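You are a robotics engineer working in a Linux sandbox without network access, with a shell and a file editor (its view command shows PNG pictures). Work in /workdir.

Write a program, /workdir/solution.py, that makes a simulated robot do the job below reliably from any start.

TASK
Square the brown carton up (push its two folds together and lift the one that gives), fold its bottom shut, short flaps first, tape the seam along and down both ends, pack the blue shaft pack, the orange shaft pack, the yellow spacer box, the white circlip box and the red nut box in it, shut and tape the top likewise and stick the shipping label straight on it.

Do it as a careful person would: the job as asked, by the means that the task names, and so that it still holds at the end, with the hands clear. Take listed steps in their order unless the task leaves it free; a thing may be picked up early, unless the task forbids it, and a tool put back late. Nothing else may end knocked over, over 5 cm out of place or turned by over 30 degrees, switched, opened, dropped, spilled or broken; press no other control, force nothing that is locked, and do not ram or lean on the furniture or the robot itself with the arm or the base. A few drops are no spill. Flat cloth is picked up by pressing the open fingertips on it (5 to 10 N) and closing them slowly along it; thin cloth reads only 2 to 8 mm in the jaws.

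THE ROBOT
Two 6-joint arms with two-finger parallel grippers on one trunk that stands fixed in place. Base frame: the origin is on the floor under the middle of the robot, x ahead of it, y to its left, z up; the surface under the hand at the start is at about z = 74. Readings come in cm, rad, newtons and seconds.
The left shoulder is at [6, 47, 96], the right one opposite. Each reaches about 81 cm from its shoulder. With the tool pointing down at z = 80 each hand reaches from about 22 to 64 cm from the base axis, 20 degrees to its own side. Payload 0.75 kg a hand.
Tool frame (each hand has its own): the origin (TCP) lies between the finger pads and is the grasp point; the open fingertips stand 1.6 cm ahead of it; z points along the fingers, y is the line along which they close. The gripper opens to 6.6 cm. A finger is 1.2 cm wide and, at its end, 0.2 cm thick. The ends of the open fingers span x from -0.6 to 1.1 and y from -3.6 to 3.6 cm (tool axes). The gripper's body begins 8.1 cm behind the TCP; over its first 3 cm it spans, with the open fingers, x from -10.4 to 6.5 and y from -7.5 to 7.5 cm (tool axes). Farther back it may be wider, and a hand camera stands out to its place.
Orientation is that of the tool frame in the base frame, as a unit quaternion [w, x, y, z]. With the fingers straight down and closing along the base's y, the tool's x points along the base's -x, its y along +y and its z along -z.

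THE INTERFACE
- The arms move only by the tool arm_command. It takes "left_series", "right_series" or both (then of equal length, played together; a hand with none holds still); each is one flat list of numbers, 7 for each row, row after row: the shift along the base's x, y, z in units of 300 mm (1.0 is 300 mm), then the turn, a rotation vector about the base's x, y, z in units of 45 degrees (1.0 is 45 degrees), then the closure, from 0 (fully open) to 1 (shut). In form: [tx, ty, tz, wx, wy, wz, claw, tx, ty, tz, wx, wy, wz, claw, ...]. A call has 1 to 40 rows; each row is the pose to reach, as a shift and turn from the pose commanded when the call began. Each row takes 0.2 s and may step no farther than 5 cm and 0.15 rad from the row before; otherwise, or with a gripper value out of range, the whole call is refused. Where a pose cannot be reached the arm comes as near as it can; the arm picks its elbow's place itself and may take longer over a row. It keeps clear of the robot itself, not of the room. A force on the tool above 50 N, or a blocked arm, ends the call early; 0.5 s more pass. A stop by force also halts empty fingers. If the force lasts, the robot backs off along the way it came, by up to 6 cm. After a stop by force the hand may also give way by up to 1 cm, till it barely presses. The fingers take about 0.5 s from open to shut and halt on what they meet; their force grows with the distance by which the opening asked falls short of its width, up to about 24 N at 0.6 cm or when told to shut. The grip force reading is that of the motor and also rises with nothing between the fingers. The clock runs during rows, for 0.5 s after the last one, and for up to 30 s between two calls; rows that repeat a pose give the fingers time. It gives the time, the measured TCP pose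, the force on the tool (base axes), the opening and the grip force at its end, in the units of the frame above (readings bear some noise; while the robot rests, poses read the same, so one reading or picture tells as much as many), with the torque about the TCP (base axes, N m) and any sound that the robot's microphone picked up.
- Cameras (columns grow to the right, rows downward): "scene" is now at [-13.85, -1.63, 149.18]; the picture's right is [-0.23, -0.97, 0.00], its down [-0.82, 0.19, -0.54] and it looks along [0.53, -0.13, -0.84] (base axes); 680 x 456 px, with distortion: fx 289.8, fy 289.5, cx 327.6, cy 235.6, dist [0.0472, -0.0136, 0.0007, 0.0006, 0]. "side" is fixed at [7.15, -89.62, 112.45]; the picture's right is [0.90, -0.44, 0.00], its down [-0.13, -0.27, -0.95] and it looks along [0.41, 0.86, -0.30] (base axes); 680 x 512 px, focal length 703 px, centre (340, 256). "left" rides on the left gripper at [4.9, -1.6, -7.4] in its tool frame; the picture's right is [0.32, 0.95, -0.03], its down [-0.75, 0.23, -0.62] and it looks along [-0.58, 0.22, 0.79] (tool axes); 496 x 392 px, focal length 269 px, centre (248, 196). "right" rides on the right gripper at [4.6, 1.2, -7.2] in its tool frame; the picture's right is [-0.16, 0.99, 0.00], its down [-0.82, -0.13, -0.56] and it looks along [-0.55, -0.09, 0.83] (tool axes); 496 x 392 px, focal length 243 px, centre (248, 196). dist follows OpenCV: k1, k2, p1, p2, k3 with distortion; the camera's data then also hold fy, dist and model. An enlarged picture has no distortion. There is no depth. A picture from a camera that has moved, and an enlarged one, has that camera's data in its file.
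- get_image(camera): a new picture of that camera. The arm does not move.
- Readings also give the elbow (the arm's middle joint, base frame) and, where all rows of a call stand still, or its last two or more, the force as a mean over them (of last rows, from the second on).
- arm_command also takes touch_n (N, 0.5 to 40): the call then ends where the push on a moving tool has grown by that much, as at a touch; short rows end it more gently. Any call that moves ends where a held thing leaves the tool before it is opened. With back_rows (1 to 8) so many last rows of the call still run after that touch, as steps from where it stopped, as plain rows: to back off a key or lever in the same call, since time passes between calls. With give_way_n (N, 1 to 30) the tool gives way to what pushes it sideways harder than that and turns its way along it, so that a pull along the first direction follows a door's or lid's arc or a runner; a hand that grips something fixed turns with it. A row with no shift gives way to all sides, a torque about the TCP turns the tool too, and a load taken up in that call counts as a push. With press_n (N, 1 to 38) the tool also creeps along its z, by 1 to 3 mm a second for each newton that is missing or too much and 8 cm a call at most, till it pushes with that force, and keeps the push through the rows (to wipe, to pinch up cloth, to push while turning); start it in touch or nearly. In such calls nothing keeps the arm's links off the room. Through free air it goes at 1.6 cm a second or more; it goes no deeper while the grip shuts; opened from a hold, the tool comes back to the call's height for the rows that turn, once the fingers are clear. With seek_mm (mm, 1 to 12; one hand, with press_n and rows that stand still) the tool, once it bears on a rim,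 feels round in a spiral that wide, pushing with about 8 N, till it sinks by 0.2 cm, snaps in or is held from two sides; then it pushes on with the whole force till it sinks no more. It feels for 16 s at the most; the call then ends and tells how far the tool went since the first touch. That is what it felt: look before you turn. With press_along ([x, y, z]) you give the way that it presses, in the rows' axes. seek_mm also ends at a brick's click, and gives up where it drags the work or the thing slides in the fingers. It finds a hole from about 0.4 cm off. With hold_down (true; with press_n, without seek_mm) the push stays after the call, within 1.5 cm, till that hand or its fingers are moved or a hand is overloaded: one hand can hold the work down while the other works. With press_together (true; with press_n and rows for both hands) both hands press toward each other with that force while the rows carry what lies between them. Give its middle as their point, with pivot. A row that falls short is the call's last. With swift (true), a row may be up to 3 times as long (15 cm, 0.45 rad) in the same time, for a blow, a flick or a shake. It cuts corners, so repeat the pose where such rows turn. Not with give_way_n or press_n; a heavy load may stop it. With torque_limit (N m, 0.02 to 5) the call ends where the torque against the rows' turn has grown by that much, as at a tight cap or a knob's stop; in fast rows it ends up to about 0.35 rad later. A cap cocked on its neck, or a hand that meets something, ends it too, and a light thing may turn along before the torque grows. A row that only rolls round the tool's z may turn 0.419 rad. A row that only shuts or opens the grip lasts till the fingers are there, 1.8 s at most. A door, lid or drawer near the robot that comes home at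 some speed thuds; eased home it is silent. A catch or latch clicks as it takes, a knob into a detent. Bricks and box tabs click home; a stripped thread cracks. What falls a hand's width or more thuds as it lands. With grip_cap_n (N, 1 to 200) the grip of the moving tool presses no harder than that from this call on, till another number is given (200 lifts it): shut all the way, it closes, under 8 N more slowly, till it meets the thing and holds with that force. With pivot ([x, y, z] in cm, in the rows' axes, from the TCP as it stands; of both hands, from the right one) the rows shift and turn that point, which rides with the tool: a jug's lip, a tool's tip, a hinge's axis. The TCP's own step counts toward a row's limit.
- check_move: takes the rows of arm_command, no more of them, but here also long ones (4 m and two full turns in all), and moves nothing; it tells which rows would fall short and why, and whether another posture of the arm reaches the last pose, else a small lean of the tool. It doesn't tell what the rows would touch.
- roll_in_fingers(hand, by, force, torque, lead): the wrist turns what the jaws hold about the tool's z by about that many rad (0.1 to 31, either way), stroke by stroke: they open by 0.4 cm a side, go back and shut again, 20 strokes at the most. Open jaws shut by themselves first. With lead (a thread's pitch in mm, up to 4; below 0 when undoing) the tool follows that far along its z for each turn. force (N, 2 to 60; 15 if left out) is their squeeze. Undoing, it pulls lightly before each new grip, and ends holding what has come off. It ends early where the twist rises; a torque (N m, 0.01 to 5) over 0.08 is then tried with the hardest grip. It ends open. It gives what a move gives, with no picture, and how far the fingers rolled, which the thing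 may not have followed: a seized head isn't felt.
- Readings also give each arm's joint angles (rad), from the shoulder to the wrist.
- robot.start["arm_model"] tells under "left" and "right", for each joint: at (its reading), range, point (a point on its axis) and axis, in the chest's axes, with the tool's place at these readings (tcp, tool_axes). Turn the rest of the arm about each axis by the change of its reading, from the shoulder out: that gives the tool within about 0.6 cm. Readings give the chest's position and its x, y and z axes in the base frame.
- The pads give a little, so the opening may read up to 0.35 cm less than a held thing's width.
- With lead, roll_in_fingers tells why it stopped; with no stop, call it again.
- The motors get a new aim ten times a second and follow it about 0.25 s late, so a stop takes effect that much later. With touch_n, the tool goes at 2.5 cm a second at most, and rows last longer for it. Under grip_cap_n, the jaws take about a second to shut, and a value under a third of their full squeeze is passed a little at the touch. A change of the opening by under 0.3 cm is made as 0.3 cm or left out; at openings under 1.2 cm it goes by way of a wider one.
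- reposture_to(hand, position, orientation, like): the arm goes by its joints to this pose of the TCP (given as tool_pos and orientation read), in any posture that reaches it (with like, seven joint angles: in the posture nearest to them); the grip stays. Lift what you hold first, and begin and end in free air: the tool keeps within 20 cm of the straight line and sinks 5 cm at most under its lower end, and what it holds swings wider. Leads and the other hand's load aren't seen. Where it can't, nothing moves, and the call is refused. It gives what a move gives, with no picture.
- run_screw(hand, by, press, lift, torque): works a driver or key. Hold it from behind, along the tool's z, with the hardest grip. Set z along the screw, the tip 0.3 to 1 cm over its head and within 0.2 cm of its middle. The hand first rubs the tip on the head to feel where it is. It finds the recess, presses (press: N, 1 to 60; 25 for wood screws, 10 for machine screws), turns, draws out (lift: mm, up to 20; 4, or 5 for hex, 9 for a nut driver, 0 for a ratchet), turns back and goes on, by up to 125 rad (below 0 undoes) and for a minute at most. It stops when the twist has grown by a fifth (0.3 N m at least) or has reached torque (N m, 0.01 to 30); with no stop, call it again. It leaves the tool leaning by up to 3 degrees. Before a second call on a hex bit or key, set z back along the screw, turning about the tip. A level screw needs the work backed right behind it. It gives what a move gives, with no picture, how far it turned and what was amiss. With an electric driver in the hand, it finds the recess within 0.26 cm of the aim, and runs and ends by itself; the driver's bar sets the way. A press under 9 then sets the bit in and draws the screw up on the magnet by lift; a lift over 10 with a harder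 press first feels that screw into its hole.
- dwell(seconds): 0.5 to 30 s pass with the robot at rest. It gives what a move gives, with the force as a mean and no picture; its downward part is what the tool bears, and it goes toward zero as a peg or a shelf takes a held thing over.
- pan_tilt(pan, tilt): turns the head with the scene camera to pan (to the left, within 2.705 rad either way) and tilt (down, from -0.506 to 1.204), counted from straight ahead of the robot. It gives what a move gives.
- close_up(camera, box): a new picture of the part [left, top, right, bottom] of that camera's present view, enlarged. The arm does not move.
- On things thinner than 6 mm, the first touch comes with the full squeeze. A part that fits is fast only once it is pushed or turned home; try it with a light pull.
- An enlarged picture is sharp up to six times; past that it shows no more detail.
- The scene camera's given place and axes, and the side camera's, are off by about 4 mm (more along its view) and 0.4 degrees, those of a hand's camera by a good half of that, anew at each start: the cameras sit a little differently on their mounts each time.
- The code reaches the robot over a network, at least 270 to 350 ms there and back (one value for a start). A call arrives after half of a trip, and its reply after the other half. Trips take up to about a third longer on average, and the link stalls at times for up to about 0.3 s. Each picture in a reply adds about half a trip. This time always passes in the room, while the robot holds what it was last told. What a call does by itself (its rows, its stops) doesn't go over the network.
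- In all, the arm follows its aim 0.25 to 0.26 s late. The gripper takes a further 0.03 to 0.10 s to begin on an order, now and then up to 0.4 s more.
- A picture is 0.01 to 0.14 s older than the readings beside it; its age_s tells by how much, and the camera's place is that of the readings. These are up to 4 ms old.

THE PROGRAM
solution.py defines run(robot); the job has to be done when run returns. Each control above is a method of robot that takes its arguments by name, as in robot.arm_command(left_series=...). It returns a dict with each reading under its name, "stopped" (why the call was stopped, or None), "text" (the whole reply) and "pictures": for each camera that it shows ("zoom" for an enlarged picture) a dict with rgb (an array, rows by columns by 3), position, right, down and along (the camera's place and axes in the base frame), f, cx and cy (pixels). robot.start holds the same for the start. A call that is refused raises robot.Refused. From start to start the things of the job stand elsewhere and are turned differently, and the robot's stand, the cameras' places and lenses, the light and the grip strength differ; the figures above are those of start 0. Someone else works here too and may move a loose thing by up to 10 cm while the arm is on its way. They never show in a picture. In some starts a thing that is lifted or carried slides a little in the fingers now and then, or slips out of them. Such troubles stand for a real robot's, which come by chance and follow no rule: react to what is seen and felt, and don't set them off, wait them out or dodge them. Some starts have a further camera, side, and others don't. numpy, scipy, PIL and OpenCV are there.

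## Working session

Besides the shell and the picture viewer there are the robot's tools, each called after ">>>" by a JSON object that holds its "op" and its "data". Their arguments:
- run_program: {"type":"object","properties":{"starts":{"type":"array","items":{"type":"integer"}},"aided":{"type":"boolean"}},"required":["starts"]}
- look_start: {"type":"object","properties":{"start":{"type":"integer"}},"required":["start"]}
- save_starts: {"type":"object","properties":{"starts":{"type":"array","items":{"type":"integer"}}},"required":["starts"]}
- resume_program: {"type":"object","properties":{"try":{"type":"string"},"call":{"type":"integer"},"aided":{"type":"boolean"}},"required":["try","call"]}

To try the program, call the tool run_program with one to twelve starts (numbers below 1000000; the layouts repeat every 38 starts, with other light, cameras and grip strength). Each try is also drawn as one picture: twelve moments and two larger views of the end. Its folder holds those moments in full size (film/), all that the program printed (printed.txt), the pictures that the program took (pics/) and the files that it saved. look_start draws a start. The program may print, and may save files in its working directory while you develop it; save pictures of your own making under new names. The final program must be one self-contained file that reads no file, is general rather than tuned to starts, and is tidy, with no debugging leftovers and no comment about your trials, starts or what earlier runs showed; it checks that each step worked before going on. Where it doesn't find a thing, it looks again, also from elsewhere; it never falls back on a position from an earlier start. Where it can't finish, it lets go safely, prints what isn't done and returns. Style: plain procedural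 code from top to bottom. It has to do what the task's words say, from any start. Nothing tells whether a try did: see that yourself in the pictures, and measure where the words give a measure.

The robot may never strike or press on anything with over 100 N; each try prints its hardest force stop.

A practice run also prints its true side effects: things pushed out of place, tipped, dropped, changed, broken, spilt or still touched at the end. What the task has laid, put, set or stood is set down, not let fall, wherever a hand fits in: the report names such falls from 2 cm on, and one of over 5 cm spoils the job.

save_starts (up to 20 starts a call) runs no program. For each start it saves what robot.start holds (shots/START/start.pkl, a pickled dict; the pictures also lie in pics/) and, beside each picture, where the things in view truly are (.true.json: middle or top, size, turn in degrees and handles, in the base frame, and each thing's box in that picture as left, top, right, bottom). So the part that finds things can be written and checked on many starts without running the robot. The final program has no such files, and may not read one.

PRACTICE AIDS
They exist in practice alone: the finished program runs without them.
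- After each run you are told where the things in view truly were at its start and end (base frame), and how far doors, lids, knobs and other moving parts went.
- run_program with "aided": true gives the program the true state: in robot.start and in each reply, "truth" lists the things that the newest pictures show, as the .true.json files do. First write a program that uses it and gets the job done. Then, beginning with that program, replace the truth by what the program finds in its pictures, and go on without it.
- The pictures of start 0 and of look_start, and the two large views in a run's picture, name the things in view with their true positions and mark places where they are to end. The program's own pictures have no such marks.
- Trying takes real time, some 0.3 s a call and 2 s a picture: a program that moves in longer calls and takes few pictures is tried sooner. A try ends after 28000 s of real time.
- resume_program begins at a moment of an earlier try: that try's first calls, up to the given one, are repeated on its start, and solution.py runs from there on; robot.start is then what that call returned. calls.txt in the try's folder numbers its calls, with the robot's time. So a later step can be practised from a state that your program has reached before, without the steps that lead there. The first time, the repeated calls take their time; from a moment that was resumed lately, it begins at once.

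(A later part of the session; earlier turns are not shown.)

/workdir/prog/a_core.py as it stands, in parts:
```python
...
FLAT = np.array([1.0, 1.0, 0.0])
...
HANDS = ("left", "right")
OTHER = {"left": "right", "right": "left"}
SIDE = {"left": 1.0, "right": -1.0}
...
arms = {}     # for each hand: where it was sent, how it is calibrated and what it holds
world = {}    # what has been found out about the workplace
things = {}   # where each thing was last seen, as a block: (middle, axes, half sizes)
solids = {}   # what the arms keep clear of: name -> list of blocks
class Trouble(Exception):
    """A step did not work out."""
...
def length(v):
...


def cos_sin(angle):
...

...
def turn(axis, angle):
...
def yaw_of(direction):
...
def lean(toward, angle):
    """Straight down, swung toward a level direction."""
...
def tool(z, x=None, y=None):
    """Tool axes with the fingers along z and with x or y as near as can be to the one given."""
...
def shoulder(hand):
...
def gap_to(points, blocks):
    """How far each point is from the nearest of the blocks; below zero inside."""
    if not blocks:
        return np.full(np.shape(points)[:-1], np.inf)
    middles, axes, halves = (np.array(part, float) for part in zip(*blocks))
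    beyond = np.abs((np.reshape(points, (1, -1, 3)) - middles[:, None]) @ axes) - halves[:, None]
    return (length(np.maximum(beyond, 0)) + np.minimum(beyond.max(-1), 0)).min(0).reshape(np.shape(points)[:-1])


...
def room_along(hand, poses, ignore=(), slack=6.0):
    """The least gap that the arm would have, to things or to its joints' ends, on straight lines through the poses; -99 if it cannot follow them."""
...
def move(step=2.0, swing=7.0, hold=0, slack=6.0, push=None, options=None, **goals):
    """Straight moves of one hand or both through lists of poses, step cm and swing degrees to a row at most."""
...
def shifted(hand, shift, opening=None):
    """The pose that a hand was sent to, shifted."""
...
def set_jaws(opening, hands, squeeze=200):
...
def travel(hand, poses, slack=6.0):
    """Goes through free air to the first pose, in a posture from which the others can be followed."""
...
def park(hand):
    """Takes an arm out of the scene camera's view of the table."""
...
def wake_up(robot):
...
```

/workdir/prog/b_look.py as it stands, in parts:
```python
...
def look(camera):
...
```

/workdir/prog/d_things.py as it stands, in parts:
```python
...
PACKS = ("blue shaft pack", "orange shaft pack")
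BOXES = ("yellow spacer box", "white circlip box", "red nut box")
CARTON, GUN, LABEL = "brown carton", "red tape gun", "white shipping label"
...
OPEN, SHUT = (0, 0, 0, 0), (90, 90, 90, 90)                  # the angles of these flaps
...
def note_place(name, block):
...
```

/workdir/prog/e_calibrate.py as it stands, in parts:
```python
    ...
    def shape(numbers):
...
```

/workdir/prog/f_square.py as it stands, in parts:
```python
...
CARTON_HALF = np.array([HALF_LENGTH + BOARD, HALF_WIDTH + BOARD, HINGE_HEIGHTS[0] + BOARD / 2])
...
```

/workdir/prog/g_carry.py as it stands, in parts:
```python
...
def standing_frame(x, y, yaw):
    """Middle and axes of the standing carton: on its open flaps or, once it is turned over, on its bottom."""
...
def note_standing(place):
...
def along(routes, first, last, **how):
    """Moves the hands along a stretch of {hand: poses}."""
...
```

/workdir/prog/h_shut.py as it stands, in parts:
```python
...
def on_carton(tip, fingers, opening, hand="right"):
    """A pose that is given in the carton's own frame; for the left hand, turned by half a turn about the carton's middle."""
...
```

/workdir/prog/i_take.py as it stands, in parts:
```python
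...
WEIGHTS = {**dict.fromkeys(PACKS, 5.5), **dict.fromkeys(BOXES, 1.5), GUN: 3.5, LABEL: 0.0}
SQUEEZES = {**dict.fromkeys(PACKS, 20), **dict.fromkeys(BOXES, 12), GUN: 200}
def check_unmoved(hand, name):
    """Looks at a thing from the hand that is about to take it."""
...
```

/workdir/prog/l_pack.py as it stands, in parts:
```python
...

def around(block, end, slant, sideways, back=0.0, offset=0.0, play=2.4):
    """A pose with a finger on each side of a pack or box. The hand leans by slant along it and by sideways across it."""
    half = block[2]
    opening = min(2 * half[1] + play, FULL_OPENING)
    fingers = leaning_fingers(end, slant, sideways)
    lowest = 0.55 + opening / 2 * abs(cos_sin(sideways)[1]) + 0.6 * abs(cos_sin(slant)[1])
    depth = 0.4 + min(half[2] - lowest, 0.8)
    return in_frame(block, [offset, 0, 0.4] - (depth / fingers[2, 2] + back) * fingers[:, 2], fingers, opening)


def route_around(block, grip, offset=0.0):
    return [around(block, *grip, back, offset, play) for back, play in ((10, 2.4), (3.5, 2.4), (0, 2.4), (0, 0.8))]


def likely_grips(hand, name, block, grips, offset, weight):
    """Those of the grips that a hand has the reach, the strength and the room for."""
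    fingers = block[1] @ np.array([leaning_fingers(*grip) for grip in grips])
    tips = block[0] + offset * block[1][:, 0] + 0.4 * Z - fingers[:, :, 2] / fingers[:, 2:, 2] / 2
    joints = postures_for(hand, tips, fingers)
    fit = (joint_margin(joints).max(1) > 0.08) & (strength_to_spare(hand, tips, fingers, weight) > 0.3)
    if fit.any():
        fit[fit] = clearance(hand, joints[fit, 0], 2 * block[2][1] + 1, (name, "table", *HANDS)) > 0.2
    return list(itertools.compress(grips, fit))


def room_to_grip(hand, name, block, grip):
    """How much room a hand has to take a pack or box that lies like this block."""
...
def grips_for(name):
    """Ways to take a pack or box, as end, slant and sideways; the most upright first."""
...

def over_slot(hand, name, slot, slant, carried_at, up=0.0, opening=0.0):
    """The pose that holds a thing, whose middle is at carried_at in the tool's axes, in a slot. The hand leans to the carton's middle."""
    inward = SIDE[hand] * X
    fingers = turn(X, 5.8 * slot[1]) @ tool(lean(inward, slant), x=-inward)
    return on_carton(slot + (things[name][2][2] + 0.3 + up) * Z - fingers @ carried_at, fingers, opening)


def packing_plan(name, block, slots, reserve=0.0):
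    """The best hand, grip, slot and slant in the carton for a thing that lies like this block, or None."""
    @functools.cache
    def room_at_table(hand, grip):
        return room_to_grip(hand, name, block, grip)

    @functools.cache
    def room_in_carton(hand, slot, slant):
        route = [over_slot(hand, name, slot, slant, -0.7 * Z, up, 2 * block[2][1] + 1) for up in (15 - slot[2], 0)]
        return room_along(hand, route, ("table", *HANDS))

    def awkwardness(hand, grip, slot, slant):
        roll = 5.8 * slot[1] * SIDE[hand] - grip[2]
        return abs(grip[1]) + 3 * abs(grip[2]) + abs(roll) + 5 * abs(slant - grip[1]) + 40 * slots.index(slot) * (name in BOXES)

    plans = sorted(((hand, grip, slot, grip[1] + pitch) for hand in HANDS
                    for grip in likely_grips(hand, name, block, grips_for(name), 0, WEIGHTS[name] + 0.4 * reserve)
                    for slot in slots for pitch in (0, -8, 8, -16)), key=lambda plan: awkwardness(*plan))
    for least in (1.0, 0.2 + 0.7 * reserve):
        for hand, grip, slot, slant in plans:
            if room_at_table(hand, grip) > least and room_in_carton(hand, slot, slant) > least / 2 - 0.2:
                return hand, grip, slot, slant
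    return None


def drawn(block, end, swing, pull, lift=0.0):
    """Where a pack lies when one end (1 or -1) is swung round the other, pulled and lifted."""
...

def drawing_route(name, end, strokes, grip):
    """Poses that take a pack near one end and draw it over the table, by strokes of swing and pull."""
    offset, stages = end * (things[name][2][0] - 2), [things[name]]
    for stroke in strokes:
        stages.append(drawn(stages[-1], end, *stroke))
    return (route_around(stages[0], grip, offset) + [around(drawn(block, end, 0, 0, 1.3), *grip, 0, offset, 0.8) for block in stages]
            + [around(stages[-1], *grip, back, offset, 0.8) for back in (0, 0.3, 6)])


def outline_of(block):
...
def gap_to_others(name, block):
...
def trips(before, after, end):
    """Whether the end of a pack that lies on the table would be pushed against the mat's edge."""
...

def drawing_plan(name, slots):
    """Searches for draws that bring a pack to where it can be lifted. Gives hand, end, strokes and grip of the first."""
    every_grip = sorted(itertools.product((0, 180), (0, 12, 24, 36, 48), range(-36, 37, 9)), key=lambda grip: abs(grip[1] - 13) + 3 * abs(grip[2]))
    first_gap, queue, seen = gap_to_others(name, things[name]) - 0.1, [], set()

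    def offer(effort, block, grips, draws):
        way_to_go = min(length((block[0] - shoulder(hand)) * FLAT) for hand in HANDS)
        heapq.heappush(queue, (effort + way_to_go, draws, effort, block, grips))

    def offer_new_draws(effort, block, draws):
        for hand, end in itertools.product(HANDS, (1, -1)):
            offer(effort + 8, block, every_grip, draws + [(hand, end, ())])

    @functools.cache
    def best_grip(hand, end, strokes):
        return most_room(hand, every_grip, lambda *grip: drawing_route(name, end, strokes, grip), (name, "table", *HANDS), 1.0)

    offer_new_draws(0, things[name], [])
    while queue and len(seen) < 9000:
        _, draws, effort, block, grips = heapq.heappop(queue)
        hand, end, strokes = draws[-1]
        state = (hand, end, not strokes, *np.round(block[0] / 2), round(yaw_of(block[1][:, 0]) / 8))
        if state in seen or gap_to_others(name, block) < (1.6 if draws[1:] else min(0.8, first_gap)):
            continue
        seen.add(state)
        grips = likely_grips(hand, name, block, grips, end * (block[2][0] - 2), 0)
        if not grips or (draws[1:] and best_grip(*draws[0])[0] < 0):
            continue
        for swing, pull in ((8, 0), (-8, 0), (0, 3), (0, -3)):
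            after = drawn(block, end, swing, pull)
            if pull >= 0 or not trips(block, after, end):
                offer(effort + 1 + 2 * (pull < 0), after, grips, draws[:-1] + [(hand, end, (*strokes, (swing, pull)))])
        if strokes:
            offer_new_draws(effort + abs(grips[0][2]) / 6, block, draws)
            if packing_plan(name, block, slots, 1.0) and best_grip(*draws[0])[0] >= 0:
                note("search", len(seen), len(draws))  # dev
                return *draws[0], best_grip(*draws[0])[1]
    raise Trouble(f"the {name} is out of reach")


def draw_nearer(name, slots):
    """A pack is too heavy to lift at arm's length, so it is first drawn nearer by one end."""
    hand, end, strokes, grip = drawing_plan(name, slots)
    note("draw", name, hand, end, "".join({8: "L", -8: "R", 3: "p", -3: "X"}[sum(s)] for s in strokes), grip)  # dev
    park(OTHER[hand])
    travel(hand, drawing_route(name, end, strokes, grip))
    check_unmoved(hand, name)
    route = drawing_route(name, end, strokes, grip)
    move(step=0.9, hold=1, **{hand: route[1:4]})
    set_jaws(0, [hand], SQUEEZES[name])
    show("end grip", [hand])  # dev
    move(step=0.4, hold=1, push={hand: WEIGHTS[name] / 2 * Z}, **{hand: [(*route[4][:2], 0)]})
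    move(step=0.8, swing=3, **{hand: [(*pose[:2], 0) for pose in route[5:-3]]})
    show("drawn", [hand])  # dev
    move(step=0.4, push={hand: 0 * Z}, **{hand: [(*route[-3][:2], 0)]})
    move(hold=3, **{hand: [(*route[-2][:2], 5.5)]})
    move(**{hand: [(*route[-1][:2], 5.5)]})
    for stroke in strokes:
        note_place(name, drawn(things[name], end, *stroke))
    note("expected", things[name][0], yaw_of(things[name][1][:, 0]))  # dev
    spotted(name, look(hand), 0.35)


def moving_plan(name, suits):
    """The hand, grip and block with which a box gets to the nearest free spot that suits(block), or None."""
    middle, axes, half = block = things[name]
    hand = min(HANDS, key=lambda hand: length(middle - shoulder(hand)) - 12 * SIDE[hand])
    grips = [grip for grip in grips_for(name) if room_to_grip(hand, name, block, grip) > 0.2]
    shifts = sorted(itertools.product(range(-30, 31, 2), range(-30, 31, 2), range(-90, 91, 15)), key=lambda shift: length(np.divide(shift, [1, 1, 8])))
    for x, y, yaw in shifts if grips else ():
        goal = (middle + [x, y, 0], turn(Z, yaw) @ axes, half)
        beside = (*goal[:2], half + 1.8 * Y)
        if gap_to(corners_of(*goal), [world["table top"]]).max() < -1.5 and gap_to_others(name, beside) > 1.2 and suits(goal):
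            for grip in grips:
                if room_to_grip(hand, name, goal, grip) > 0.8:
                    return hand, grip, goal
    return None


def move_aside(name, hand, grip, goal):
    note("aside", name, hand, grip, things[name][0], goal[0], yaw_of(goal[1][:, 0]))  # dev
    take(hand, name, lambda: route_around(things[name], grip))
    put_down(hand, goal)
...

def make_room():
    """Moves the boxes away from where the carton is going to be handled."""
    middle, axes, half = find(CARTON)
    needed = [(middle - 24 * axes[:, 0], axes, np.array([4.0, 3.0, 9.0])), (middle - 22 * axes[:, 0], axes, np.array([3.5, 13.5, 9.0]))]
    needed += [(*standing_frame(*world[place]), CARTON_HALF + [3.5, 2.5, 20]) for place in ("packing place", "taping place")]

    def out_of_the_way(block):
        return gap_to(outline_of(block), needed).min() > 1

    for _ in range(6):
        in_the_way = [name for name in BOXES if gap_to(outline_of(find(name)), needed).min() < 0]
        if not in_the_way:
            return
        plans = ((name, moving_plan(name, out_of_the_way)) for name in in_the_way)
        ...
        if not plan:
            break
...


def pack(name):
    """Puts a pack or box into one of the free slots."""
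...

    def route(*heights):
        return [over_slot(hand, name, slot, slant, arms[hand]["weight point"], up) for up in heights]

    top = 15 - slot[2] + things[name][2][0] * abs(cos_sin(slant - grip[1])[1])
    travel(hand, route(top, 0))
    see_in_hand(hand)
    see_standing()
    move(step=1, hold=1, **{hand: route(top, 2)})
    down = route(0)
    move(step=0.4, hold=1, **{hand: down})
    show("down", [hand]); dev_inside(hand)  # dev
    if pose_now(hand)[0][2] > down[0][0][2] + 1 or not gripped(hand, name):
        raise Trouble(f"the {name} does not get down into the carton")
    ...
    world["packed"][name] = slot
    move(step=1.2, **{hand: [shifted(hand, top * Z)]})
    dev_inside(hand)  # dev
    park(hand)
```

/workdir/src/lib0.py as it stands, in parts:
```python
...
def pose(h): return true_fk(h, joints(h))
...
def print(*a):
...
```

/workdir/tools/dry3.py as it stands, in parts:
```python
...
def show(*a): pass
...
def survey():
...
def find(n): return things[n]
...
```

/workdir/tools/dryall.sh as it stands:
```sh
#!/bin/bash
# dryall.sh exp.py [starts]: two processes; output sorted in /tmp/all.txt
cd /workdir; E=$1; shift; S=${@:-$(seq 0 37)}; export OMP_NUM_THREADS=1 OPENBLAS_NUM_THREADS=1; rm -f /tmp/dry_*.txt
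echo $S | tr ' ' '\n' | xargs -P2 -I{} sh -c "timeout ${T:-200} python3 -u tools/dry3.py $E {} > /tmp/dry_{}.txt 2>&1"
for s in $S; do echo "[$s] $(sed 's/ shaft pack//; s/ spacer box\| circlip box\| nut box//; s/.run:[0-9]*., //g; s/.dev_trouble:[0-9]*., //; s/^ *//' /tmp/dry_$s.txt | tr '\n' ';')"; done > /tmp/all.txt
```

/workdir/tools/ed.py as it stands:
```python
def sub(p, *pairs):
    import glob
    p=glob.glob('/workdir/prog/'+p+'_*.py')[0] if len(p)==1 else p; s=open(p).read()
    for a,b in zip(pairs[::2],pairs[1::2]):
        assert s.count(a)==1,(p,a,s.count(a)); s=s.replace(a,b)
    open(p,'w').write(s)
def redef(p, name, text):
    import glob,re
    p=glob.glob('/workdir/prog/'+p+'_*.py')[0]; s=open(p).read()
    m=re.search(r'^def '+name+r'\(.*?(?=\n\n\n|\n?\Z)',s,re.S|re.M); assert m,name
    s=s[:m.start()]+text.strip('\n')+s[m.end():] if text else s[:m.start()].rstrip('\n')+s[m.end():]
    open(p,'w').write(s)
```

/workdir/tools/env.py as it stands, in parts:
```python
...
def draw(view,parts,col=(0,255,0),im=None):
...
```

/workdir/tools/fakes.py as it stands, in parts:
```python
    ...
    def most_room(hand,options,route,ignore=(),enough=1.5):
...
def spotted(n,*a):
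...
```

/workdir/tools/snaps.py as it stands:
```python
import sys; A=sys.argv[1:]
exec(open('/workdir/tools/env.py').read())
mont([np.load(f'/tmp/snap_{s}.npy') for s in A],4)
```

```bash
cd /workdir && cat > /tmp/e1.py <<'E'
exec(open('/workdir/tools/ed.py').read())
sub('l','back=0.0, offset=0.0, play=2.4','back=0.0, offset=0.0, play=1.8','((10, 2.4), (3.5, 2.4), (0, 2.4), (0, 0.8))','((10, 1.8), (3.5, 1.8), (0, 1.8), (0, 0.8))')
redef('l','drawn','''def drawn(block, offset, swing, pull, lift=0.0):
    """Where a pack that is held at an offset from its middle lies, when it is swung round its other end, pulled and lifted."""
    (middle, axes, half), end = block, np.sign(offset)
    turned = axes @ turn(Z, swing) @ turn(Y, -end * np.degrees(lift / (2 * half[0])))
    return middle + end * ((half[0] + pull) * turned[:, 0] - half[0] * axes[:, 0]), turned, half


def stages_of(name, draws):
    """How a pack lies before and after each stroke (swing, pull) of the draws (hand, offset, strokes)."""
    stages = [things[name]]
    for _, offset, strokes in draws:
        for stroke in strokes:
            stages.append(drawn(stages[-1], offset, *stroke))
    return stages
''')
redef('l','drawing_route','''def drawing_route(name, draw, grip):
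    """Poses that take a pack near one end, draw it over the table and leave it."""
    offset, stages = draw[1], stages_of(name, [draw])
    return (route_around(stages[0], grip, offset) + [around(drawn(block, offset, 0, 0, 1.3), *grip, 0, offset, 0.8) for block in stages]
            + [around(stages[-1], *grip, back, offset, 0.8) for back in (0, 0.3, 6)])
''')
redef('l','trips','''def trips(before, after, offset):
    """Whether the end of a pack that lies on the table would be pushed against the mat's edge."""
    gaps = [gap_to(middle - np.sign(offset) * half[0] * axes[:, 0], [world["mat"]]) for middle, axes, half in (before, after)]
    return gaps[0] > -2 and gaps[1] < min(gaps[0], 2)
''')
redef('l','drawing_plan','''def drawing_plan(name, slots):
    """Searches for draws that bring a pack to where it can be lifted. Gives them and the grip for the first, or None."""
    every_grip = sorted(itertools.product((0, 180), range(-12, 49, 12), range(-27, 28, 9)), key=lambda grip: abs(grip[1] - 13) + 3 * abs(grip[2]))
    first_gap, queue, seen = gap_to_others(name, things[name]) - 0.1, [], set()

    def offer(effort, block, grips, draws):
        way_to_go = min(length((block[0] - shoulder(hand)) * FLAT) for hand in HANDS)
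        heapq.heappush(queue, (effort + way_to_go, draws, effort, block, grips))

    def offer_new_draws(effort, block, draws):
        for hand, offset in itertools.product(HANDS, (10.5, -10.5, 7, -7)):
            offer(effort + 18 - abs(offset), block, every_grip, draws + [(hand, offset, ())])

    @functools.cache
    def best_grip(draw):
        return most_room(draw[0], every_grip, lambda *grip: drawing_route(name, draw, grip), (name, "table", *HANDS), 1.0)

    offer_new_draws(0, things[name], [])
    while queue and len(seen) < 6000:
        _, draws, effort, block, grips = heapq.heappop(queue)
        hand, offset, strokes = draws[-1]
        state = (hand, offset, not strokes, *np.round(block[0] / 2), round(yaw_of(block[1][:, 0]) / 8))
        if state in seen or gap_to_others(name, block) < (1.6 if draws[1:] else min(0.8, first_gap)):
            continue
        seen.add(state)
        grips = likely_grips(hand, name, block, grips, offset, 0)
        if not grips:
            continue
        for swing, pull in ((8, 0), (-8, 0), (0, 3), (0, -3)):
            after = drawn(block, offset, swing, pull)
            if pull >= 0 or not trips(block, after, offset):
                offer(effort + 1 + 2 * (pull < 0), after, grips, draws[:-1] + [(hand, offset, (*strokes, (swing, pull)))])
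        if strokes:
            offer_new_draws(effort + abs(grips[0][2]) / 6, block, draws)
            if packing_plan(name, block, slots, 1.0) and best_grip(draws[0])[0] >= 0:
                note("search", len(seen), len(draws))  # dev
                return draws, best_grip(draws[0])[1]
    note("search", len(seen), "failed")  # dev
    return None
''')
redef('l','draw_nearer','''def draw_nearer(name, draws, grip):
    """Makes the first of the draws."""
    hand = draws[0][0]
    note("draw", name, hand, draws[0][1], "".join({8: "L", -8: "R", 3: "p", -3: "X"}[sum(s)] for s in draws[0][2]), grip)  # dev
    park(OTHER[hand])
    travel(hand, drawing_route(name, draws[0], grip))
    check_unmoved(hand, name)
    route = drawing_route(name, draws[0], grip)
    move(step=0.9, hold=1, **{hand: route[1:4]})
    set_jaws(0, [hand], SQUEEZES[name])
    show("end grip", [hand])  # dev
    move(step=0.4, hold=1, push={hand: WEIGHTS[name] / 2 * Z}, **{hand: [(*route[4][:2], 0)]})
    move(step=0.8, swing=3, **{hand: [(*pose[:2], 0) for pose in route[5:-3]]})
    show("drawn", [hand])  # dev
    move(step=0.4, push={hand: 0 * Z}, **{hand: [(*route[-3][:2], 0)]})
    move(hold=3, **{hand: [(*route[-2][:2], 5.5)]})
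    move(**{hand: [(*route[-1][:2], 5.5)]})
    note_place(name, stages_of(name, draws[:1])[-1])
    note("expected", things[name][0], yaw_of(things[name][1][:, 0]))  # dev
    spotted(name, look(hand), 0.35)


def bring_pack_nearer(name, slots):
    """A pack is too heavy to lift at arm's length, so it is first drawn nearer by one end."""
    if plan := drawing_plan(name, slots):
        draw_nearer(name, *plan)
        return
    boxes = {box: solids.pop(box) for box in BOXES if box in solids}
    plan = drawing_plan(name, slots)
    solids.update(boxes)
    if not plan:
        raise Trouble(f"the {name} is out of reach")
    clear_boxes([(middle, axes, half + 3.5) for middle, axes, half in stages_of(name, plan[0])] + [beside_packing_place()])
''')
redef('l','moving_plan','''def moving_plan(name, suits):
    """The hand, grip and block with which a box gets to a free spot that suits(block), near to the left arm, or None."""
    def with_fingers(block):
        return (*block[:2], block[2] + 1.8 * Y)

    middle, axes, half = things[name]
    others = [with_fingers(things[box]) for box in BOXES if box != name and box in solids]
    spots = sorted(itertools.product(range(22, 67, 2), range(-20, 51, 2), range(-105, 106, 15)), key=lambda spot: length((spot - np.array([30, 36, 0])) / [1, 1, 9]))
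    for hand in HANDS:
        grips = [grip for grip in grips_for(name) if room_to_grip(hand, name, things[name], grip) > 0.2]
        for x, y, yaw in spots if grips else ():
            goal = (np.array([x, y, middle[2]]), turn(Z, yaw) @ axes, half)
            if (gap_to(goal[0], [world["table top"]]) < -4 and gap_to(outline_of(goal), others).min() > 1.2
                    and gap_to_others(name, with_fingers(goal)) > 1.2 and suits(goal)):
                for grip in likely_grips(hand, name, goal, grips, 0, 0):
                    if room_to_grip(hand, name, goal, grip) > 0.8:
                        return hand, grip, goal
    return None
''')
redef('l','make_room','''def boxes_within(zones):
    return [name for name in BOXES if name in solids and gap_to(outline_of(things[name]), zones).min() < 0]


def clear_boxes(zones):
    """Moves the boxes out of the zones, as far as there is room for them elsewhere."""
    for name in BOXES * 2:
        if name in boxes_within(zones) and (plan := moving_plan(name, lambda block: gap_to(outline_of(block), zones).min() > 1)):
            move_aside(name, *plan)


def beside_packing_place():
    """The zone in which the open carton would keep the hands from a box."""
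    return world["packing place"] * FLAT - 20 * Y, np.eye(3), np.array([99.0, 37.0, 99.0])


def make_room():
    """Moves the boxes away from where the carton is going to be handled."""
    for name in BOXES:
        find(name)
    middle, axes, half = find(CARTON)
    needed = [(middle - 24 * axes[:, 0], axes, np.array([4.0, 3.0, 9.0])), (middle - 22 * axes[:, 0], axes, np.array([3.5, 13.5, 9.0])),
              (*standing_frame(*world["packing place"]), CARTON_HALF + [2, 2, 20])]
    clear_boxes(needed + [beside_packing_place()])
    clear_boxes(needed)
    if boxes_within(needed):
        raise Trouble("a box is in the carton's way")
''')
sub('l','            draw_nearer(name, slots)\n        elif','            bring_pack_nearer(name, slots)\n        elif')
E
python3 /tmp/e1.py; cat > /tmp/p.py <<'E'
def note(*a):
    if a[0]=='draw': print(a[1][0],a[2][0],a[3],a[4],a[5][2])
    if a[0]=='plan': print(a[1][0].upper(),a[2][0][0])
    if a[0]=='aside': print('as',a[1][0])
    if a[0]=='search' and a[2]=='failed': print('F',a[1])
def job(robot):
    wake_up(robot); survey(); make_room(); world['lower flaps']=SHUT; world['upper flaps']=(-13,-15,-9,-15); note_standing(world['packing place']+[0.7,0,0])
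    for h in HANDS: arms[h]['strength']=float(os.environ.get('S',126))
    for n in PACKS+BOXES: pack(n)
E
time T=100 tools/dryall.sh /tmp/p.py; cut -c1-200 /tmp/all.txt
```

```text
[0] as y;as w;b r 10.5 pRppppppp 9;B r;O r;Y l;W l;R l;0 ok 311 116 2.9;
[1] as r;b r 10.5 RRRpRpRp -27;B r;F 521;F 521;1 TROUBLE the orange is out of reach ['job:9', 'pack:281', 'bring_pack_nearer:211'];
[2] as r;b l -10.5 LpLpLpLp -27;B l;o r -10.5 LLLLL -27;O r;Y l;W l;R l;2 ok 314 115 3.6;
[3] as y;as w;b r 10.5 RRRppRR -27;B r;o l -10.5 pppppppp 27;O l;Y l;W l;R l;3 ok 324 123 2.8;
[4] as y;as w;as r;b r -10.5 LLLL -9;B r;o r 10.5 RppRppppRp -27;O r;Y l;W l;R l;4 ok 376 144 3.4;
[5] as w;as r;F 8;F 8;5 TROUBLE the blue is out of reach ['job:9', 'pack:281', 'bring_pack_nearer:211'];
[6] as r;B r;F 57;as y;as w;as r;o l -10.5 ppppppppRR -27;O l;Y l;W l;R l;6 ok 374 143 4.4;
[7] F 6000;as w;b l -10.5 LLLLpLpp 18;B l;o r 10.5 RRppp 9;O r;Y l;W l;R l;7 ok 293 110 48.1;
[8] as y;as r;8 TROUBLE the left arm does not reach ['job:7', 'make_room:266', 'clear_boxes:250', 'move_aside:238', 'put_down:107', 'travel:522'];
[9] b l -10.5 LL -27;b l 7 RRRpp 18;b r 10.5 ppppppRppp 9;B r;o r 10.5 RpRRRRp -9;O r;Y l;W l;R l;9 ok 313 118 7.7;
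[10] as y;as w;as r;B r;o r 10.5 ppppp 0;O r;Y l;W l;R l;10 ok 323 129 6.9;
[11] as w;b r 10.5 ppR 0;B r;o r 10.5 pppppp 0;O r;Y l;W l;11 TROUBLE no hand can bring the red to the carton ['job:9', 'pack:285'];
[12] as y;as w;B r;o r 10.5 ppppppp 0;O r;Y l;W l;R l;12 ok 295 113 6.9;
[13] as y;as r;b l -10.5 ppppLLpppp 9;B l;o r 10.5 RpppR 0;O r;Y l;W l;R l;13 ok 320 125 3.4;
[14] b l -10.5 pLpppp 18;B l;o r -10.5 LLLLLL 27;O r;Y l;W l;R l;14 ok 251 95 2.0;
[15] as r;b l -10.5 LLpL -18;b l -10.5 LpppLp -9;B l;F 8;F 8;15 TROUBLE the orange is out of reach ['job:9', 'pack:281', 'bring_pack_nearer:211'];
[16] as y;as w;B r;o r 10.5 pppRpppR -9;O r;Y l;16 TROUBLE the left arm does not reach ['job:9', 'pack:295', 'travel:522'];
[17] as y;as r;b r -10.5 LLLLL -18;B r;o l -7 RpR -27;o l -10.5 ppLpppLpLppp 18;O l;Y l;W l;R l;17 ok 359 139 3.5;
[18] as y;F 8;F 8;18 TROUBLE the blue is out of reach ['job:9', 'pack:281', 'bring_pack_nearer:211'];
[19] as y;as w;as r;19 TROUBLE the left arm does not reach ['job:7', 'make_room:266', 'clear_boxes:250', 'move_aside:238', 'put_down:107', 'travel:522'];
[20] as w;b r -10.5 LLpLLL -27;B r;o l -10.5 XXL -27;o r 10.5 RRppppppRp -27;O r;Y l;W l;R l;20 ok 318 121 2.9;
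[21] as y;b l -7 LLLL -18;b l -10.5 Lp 0;b l 7 RRRR -9;b r 10.5 pppppRpppRp -18;B r;o r 10.5 RpRRpRppp -27;O r;Y l;W l;R l;21 ok 363 143 12.3;
[22] as w;b r -10.5 LLLLLLL -27;B r;o l -10.5 Lpp 9;o l -10.5 LL -9;o l 7 LLLLXX 0;O l;Y l;W l;R l;22 ok 347 133 7.2;
[23] as y;as r;B r;o l -10.5 pppppLpppLppLpp 9;O l;Y l;W l;R l;23 ok 309 116 3.0;
[24] as y;as w;as r;b r 10.5 pppp -18;B r;O r;Y l;W l;R l;24 ok 327 129 3.3;
[25] as w;F 8;F 8;25 TROUBLE the blue is out of reach ['job:9', 'pack:281', 'bring_pack_nearer:211'];
[26] as y;b r 10.5 RRRppppRp 27;B r;F 9;F 9;26 TROUBLE the orange is out of reach ['job:9', 'pack:281', 'bring_pack_nearer:211'];
[27] as y;as w;as r;b r 10.5 XXR -27;
[28] b l -10.5 ppRRRppppLpppLLppLppppL 18;B l;o r 10.5 ppRRRR 0;O r;Y l;W l;R l;28 ok 278 100 2.4;
[29] as y;as r;B r;o r 10.5 ppppppp 0;O r;Y l;W l;R l;29 ok 290 113 2.5;
[30] b r 10.5 RppRpRRR -18;B r;o l -10.5 LLLpLppL -27;O l;Y l;W l;R l;30 ok 271 99 2.5;
[31] as y;as r;B r;o r 10.5 ppRpppRp -9;O r;Y l;31 TROUBLE no hand can bring the white to the carton ['job:9', 'pack:285'];
[32] as w;b r 10.5 RpRRRRpp -9;B r;o l -10.5 pppLLLp -27;O l;Y l;W l;R l;32 ok 290 110 2.4;
[33] as y;as r;b l -10.5 ppppRRRpRRRpppp 0;B l;o r -10.5 LLLLL -27;O r;Y l;W l;R l;33 ok 328 126 4.2;
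[34] as w;b r -10.5 LLLLL -27;B r;o l -10.5 pRpRpppLpppLpLpp 9;O l;Y l;W l;R l;34 ok 295 110 2.7;
[35] as w;b r 10.5 Rpppp -9;B r;O r;Y l;W l;R l;35 ok 276 102 2.7;
[36] as y;36 TROUBLE a box is in the carton's way ['job:7', 'make_room:268'];
[37] as y;as r;b r 10.5 pppppppRpppppppRRpp -18;B r;O r;Y l;W l;R l;37 ok 308 115 5.2;
real	2m59.502s
user	4m55.084s
sys	0m9.540s
```

```bash
cd /workdir && cat > /tmp/e1.py <<'E'
exec(open('/workdir/tools/ed.py').read())
sub('l','lowest = 0.55 + opening / 2 * abs(cos_sin(sideways)[1])','lowest = 0.55 + (opening / 2 - 0.6) * abs(cos_sin(sideways)[1])',
 'range(-27, 28, 9)), key=lambda grip: abs(grip[1] - 13) + 3 * abs(grip[2]))','(0, 9, -9, 18, -18, 25, -25, 31, -31)),\n                        key=lambda grip: abs(grip[1] - 13) + 3 * abs(grip[2]))',
 '''                for grip in likely_grips(hand, name, goal, grips, 0, 0):
                    if room_to_grip(hand, name, goal, grip) > 0.8:
                        return hand, grip, goal''','''                for upright in likely_grips(hand, name, goal, list(grips), 0, 0):
                    if room_to_grip(hand, name, goal, upright) > 0.8:
                        return hand, grips[upright], goal''',
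 '''        grips = [grip for grip in grips_for(name) if room_to_grip(hand, name, things[name], grip) > 0.2]
''','''        grips = {}
        for grip in grips_for(name):
            if room_to_grip(hand, name, things[name], grip) > 0:
                grips.setdefault((*grip[:2], 0), grip)
''',
'2 * block[2][1] + 1, (name, "table", *HANDS)) > 0.2','2 * block[2][1] + 1, (name, "table", *HANDS)) > 0',
'best_grip(draws[0])[0] >= 0:','best_grip(draws[0])[0] > -0.4:',
'''    note("search", len(seen), "failed")  # dev
    return None''','''    note("search", len(seen), "failed")  # dev
    raise Trouble(f"the {name} is out of reach")''',
'''def draw_nearer(name, draws, grip):
    """Makes the first of the draws."""
    hand = draws[0][0]
''','''def clear_way_for(name, slots):
    """Moves the boxes off the way that a pack is best drawn along."""
    boxes = {box: solids.pop(box) for box in BOXES if box in solids}
    try:
        stages = stages_of(name, drawing_plan(name, slots)[0])
    finally:
        solids.update(boxes)
    clear_boxes([(middle, axes, half + 2.5) for middle, axes, half in stages] + [beside_packing_place()])


def draw_nearer(name, slots):
    """A pack is too heavy to lift at arm's length, so it is first drawn nearer by one end."""
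    clear_way_for(name, slots)
    draws, grip = drawing_plan(name, slots)
    hand = draws[0][0]
''','bring_pack_nearer(name, slots)\n        elif','draw_nearer(name, slots)\n        elif',
'''    def room_in_carton(hand, slot, slant):
        route = [over_slot(hand, name, slot, slant, -0.7 * Z, up, 2 * block[2][1] + 1) for up in (15 - slot[2], 0)]
        return room_along(hand, route, ("table", *HANDS))
''','''    def room_in_carton(hand, slot, slant, pitch):
        return room_along(hand, route_into(hand, name, slot, slant, pitch, -0.8 * Z, 2 * block[2][1] + 1), ("table", *HANDS))
''','room_in_carton(hand, slot, slant) >','room_in_carton(hand, slot, slant, slant - grip[1]) >',
'''    def route(*heights):
        return [over_slot(hand, name, slot, slant, arms[hand]["weight point"], up) for up in heights]

    top = 15 - slot[2] + things[name][2][0] * abs(cos_sin(slant - grip[1])[1])
    travel(hand, route(top, 0))
''','''    def route():
        return route_into(hand, name, slot, slant, slant - grip[1], arms[hand]["weight point"], 0)

    travel(hand, route())
''','''    move(step=1, hold=1, **{hand: route(top, 2)})
    down = route(0)
    move(step=0.4, hold=1, **{hand: down})
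''','''    above, nearly, down = route()
    move(step=1, hold=1, **{hand: [above, nearly]})
    move(step=0.4, hold=1, **{hand: [down]})
''','down[0][0][2] + 1','down[0][2] + 1','[shifted(hand, top * Z)]','[shifted(hand, above[0] - down[0])]')
redef('l','bring_pack_nearer','')
redef('l','over_slot','''def route_into(hand, name, slot, slant, pitch, carried_at, opening):
    """Poses that lower a thing, whose middle is at carried_at in the tool's axes, into a slot. The hand leans to the carton's middle."""
    inward, half = SIDE[hand] * X, things[name][2]
    fingers = turn(X, 5.8 * slot[1]) @ tool(lean(inward, slant), x=-inward)
    return [on_carton(slot + (half[2] + 0.3 + up) * Z - fingers @ carried_at, fingers, opening)
            for up in (15 - slot[2] + half[0] * abs(cos_sin(pitch)[1]), 2, 0)]
''')
E
python3 /tmp/e1.py; time T=60 tools/dryall.sh /tmp/p.py; cut -c1-200 /tmp/all.txt
```

```text
[0] as y;as w;b r 10.5 pRppppppp 9;B r;O r;Y l;W l;R l;0 ok 311 116 3.3;
[1] as r;b r -10.5 LLLLLppp 31;B r;o l -10.5 RXXL -25;o r 10.5 RRppppppppp -31;O r;Y l;1 TROUBLE the left arm does not reach ['job:9', 'pack:297', 'travel:522'];
[2] as r;b l -10.5 LpLpLpLp -31;B l;o r -10.5 LLLLL -25;O r;Y l;W l;R l;2 ok 315 115 3.9;
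[3] as y;as w;b r -10.5 LLLLLpL -31;B r;o l -10.5 pppppppp 31;O l;Y l;W l;R l;3 ok 345 125 3.2;
[4] as y;as w;as r;b r -10.5 LLLL -9;B r;o r 10.5 RppRppppRp -25;O r;Y l;W l;R l;4 ok 376 143 3.5;
[5] as w;as r;b r 10.5 RRpRpRRpp -31;B r;as r;o l -10.5 ppLLLpL 9;O l;Y l;W l;R l;5 ok 361 141 3.7;
[6] as r;B r;as r;o l -10.5 ppL 25;o l -10.5 pRpppppppppR 31;O l;6 TROUBLE the left arm finds no free way ['job:9', 'pack:297', 'travel:523', 'travel_to_posture:513'];
[7] as w;b l -10.5 LLLLpLpp 18;B l;o r 10.5 RRppp 9;O r;Y l;W l;R l;7 ok 296 111 2.8;
[8] as y;as r;b r 10.5 ppppRpp 31;B r;o r -10.5 LLL 0;O r;Y l;W l;8 TROUBLE no hand can bring the red to the carton ['job:9', 'pack:288'];
[9] as r;b l -10.5 LpLpppppppLp -31;B l;o r 10.5 RpRRRRp -9;O r;Y l;W l;R l;9 ok 304 111 2.9;
[10] as y;as w;as r;B r;o r 10.5 ppppp 0;O r;Y l;W l;R l;10 ok 323 129 9.2;
[11] as w;b r 10.5 ppR 0;B r;o r 10.5 pppppp 0;O r;Y l;W l;11 TROUBLE no hand can bring the red to the carton ['job:9', 'pack:288'];
[12] as y;as w;B r;o r 10.5 ppppppp 0;O r;Y l;W l;R l;12 ok 297 113 6.6;
[13] as y;as r;b l -10.5 ppppLLpppp 9;B l;o r 10.5 RpppR 0;O r;Y l;W l;R l;13 ok 320 125 3.6;
[14] b l -10.5 pLpppp 9;B l;o r -10.5 LLLLLL -31;O r;Y l;W l;R l;14 ok 260 96 2.3;
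[15] as r;as w;b l -10.5 XLLLpppLppp 18;B l;o r 10.5 RRRpRpRpR -31;O r;Y l;W l;R l;15 ok 338 127 4.0;
[16] as y;as w;B r;o r 10.5 pppRpppR -9;O r;Y l;16 TROUBLE the left arm does not reach ['job:9', 'pack:297', 'travel:522'];
[17] as y;as r;b r -10.5 LLLLL -25;B r;o l -7 RpR 25;o l -10.5 ppLpppLpLppp 18;O l;Y l;W l;R l;17 ok 362 139 4.6;
[18] as y;as y;as w;b l -7 LX 25;
[19] as y;as w;as r;b r 10.5 RRpppp -25;B r;O r;Y l;W l;19 TROUBLE no hand can bring the red to the carton ['job:9', 'pack:288'];
[20] as w;b r -10.5 LLpLLL -25;B r;
[21] as y;F 6000;21 TROUBLE the blue is out of reach ['job:9', 'pack:284', 'draw_nearer:193', 'clear_way_for:185', 'drawing_plan:178'];
[22] as w;b r -10.5 LLLLLLL -31;B r;as r;o l 7 XXXXRR 18;O l;Y l;W l;R l;22 ok 338 126 3.2;
[23] as y;as r;B r;as w;as r;o l -10.5 LppLLLLpLppp -18;O l;Y l;W l;R l;23 ok 404 150 4.3;
[24] as y;as w;as r;b r 10.5 pppp -25;B r;O r;Y l;W l;R l;24 ok 334 130 3.3;
[25] as w;b r 10.5 RRRppRppp -31;B r;
[26] as y;b r 10.5 RRRppppRp 31;B r;F 9;26 TROUBLE the orange is out of reach ['job:9', 'pack:284', 'draw_nearer:193', 'clear_way_for:185', 'drawing_plan:178'];
[27] as y;as w;as r;b r 10.5 pppppRpppppppRppRpRpppRpp 18;B r;O r;Y l;W l;R l;27 ok 358 134 4.0;
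[28] as r;b l -10.5 ppLLLp -9;B l;o r 10.5 ppRRRR 0;O r;Y l;W l;R l;28 ok 292 112 2.8;
[29] as y;as r;B r;o r 10.5 ppppppp 0;O r;Y l;W l;R l;29 ok 290 113 2.5;
[30] b r 10.5 RppRpRRR -18;B r;as w;o l -10.5 LLLpLppLp -25;O l;Y l;W l;R l;30 ok 300 113 2.6;
[31] as y;as r;B r;o r 10.5 ppRpppRp -9;O r;Y l;31 TROUBLE no hand can bring the white to the carton ['job:9', 'pack:288'];
[32] as w;b r 10.5 RpRRRRpp -9;B r;o l -10.5 pppLLLp -25;O l;Y l;W l;R l;32 ok 290 110 2.7;
[33] as y;as r;as r;b l -10.5 ppppp 9;B l;o r -10.5 LLLLL -25;O r;Y l;W l;R l;33 ok 352 139 4.8;
[34] as w;b r -10.5 LLLLL -25;B r;o l -10.5 pRppppppLpppLp 0;O l;Y l;W l;R l;34 ok 299 111 3.1;
[35] as w;b r 10.5 Rpppp -18;B r;O r;Y l;W l;R l;35 ok 276 102 2.7;
[36] as y;36 TROUBLE a box is in the carton's way ['job:7', 'make_room:271'];
[37] as y;as r;b r 10.5 pppppppRpppppppRRpp -18;B r;O r;Y l;W l;R l;37 ok 308 115 8.1;
real	3m22.857s
user	6m20.967s
sys	0m19.549s
```

```bash
cd /workdir && OMP_NUM_THREADS=1 python3 -m cProfile -s cumtime tools/dry3.py /tmp/p.py 21 | sed -n 1,32p | cut -c1-130
```

```text
as y
F 6000
21 TROUBLE the blue shaft pack is out of reach ['job:9', 'pack:284', 'draw_nearer:193', 'clear_way_for:185', 'drawing_plan:178']
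         31675640 function calls (31544648 primitive calls) in 69.128 seconds

   Ordered by: cumulative time

   ncalls  tottime  percall  cumtime  percall filename:lineno(function)
    528/1    0.006    0.000   69.129   69.129 {built-in method builtins.exec}
        1    0.031    0.031   69.129   69.129 dry3.py:1(<module>)
        1    0.000    0.000   68.635   68.635 <string>:6(job)
        1    0.000    0.000   67.886   67.886 l_pack.py:274(pack)
        1    0.000    0.000   67.884   67.884 l_pack.py:191(draw_nearer)
        1    0.000    0.000   67.884   67.884 l_pack.py:181(clear_way_for)
        1    0.437    0.437   67.884   67.884 l_pack.py:139(drawing_plan)
     3640    0.111    0.000   50.158    0.014 l_pack.py:77(packing_plan)
    26517    2.520    0.000   40.303    0.002 a_core.py:197(clearance)
    41474   10.325    0.000   34.182    0.001 a_core.py:180(gap_to)
    13281    0.983    0.000   33.022    0.002 l_pack.py:47(likely_grips)
    20033    0.189    0.000   25.293    0.001 a_core.py:416(room_along)
133958/112332    0.704    0.000   22.732    0.000 {built-in method builtins.sorted}
    15362    0.104    0.000   22.586    0.001 l_pack.py:58(room_to_grip)
    15234    0.014    0.000   22.437    0.001 l_pack.py:79(room_at_table)
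  1171422   21.383    0.000   21.383    0.000 {method 'reduce' of 'numpy.ufunc' objects}
  1171808    0.412    0.000   20.356    0.000 l_pack.py:91(<genexpr>)
    74916    0.050    0.000   13.840    0.000 {method 'max' of 'numpy.ndarray' objects}
    74916    0.028    0.000   13.790    0.000 _methods.py:41(_amax)
   424838    4.117    0.000   10.840    0.000 _linalg.py:2623(norm)
   350634    0.289    0.000   10.826    0.000 a_core.py:42(length)
    20045    1.365    0.000    7.069    0.000 a_core.py:381(joint_path)
    20045    0.555    0.000    5.900    0.000 a_core.py:367(waypoints)
    35576    2.607    0.000    5.197    0.000 a_core.py:143(postures_for)
```

```bash
cd /workdir && cat > /tmp/e1.py <<'E'
exec(open('/workdir/tools/ed.py').read())
sub('a','''    beyond = np.abs((np.reshape(points, (1, -1, 3)) - middles[:, None]) @ axes) - halves[:, None]
    return (length(np.maximum(beyond, 0)) + np.minimum(beyond.max(-1), 0)).min(0).reshape(np.shape(points)[:-1])''',
'''    beyond = np.abs(np.swapaxes(axes, 1, 2) @ (np.reshape(points, (-1, 3)).T - middles[..., None])) - halves[..., None]
    return (np.sqrt((np.maximum(beyond, 0) ** 2).sum(1)) + np.minimum(beyond.max(1), 0)).min(0).reshape(np.shape(points)[:-1])''')
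sub('l','''        return most_room(draw[0], every_grip, lambda *grip: drawing_route(name, draw, grip), (name, "table", *HANDS), 1.0)''',
'''        return most_room(draw[0], first_grips[draw], lambda *grip: drawing_route(name, draw, grip), (name, "table", *HANDS), 0.3)''',
'first_gap, queue, seen = gap_to_others(name, things[name]) - 0.1, [], set()','first_gap, first_grips, queue, seen = gap_to_others(name, things[name]) - 0.1, {}, [], set()',
'''            continue
        seen.add(state)''','''            continue
        if draws[1:] and best_grip(draws[0])[0] < -0.4:
            continue
        seen.add(state)''',
'''        if not grips:
            continue
''','''        if not grips:
            continue
        first_grips.setdefault(draws[0], grips)
''')
E
python3 /tmp/e1.py;  time T=100 tools/dryall.sh /tmp/p.py 18 20 21 25; cut -c1-250 /tmp/all.txt; python3 tools/snaps.py 1 6 8 11 16 19 26 31 36
```

```text
[18] as y;as y;as w;b l -7 LX -31;F 80;18 TROUBLE the blue is out of reach ['job:9', 'pack:287', 'draw_nearer:196', 'clear_way_for:188', 'drawing_plan:181'];
[20] as w;b r -10.5 LLpLLL -18;B r;o l -10.5 XLLX -18;o r 10.5 RpppRpppRppR -31;O r;Y l;W l;R l;20 ok 319 121 11.6;
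[21] as y;as w;b l -7 LLLL -18;as r;b l -7 LppppLppp 9;B l;o r 10.5 RpRRpRppp -25;O r;Y l;W l;R l;21 ok 382 149 4.2;
[25] as w;b r 10.5 RRRppRppp -31;B r;as r;o l -7 pp 18;o l 7 XXXXRRX 18;O l;Y l;W l;R l;25 ok 344 133 53.7;
real	1m0.895s
user	1m9.420s
sys	0m3.275s
```

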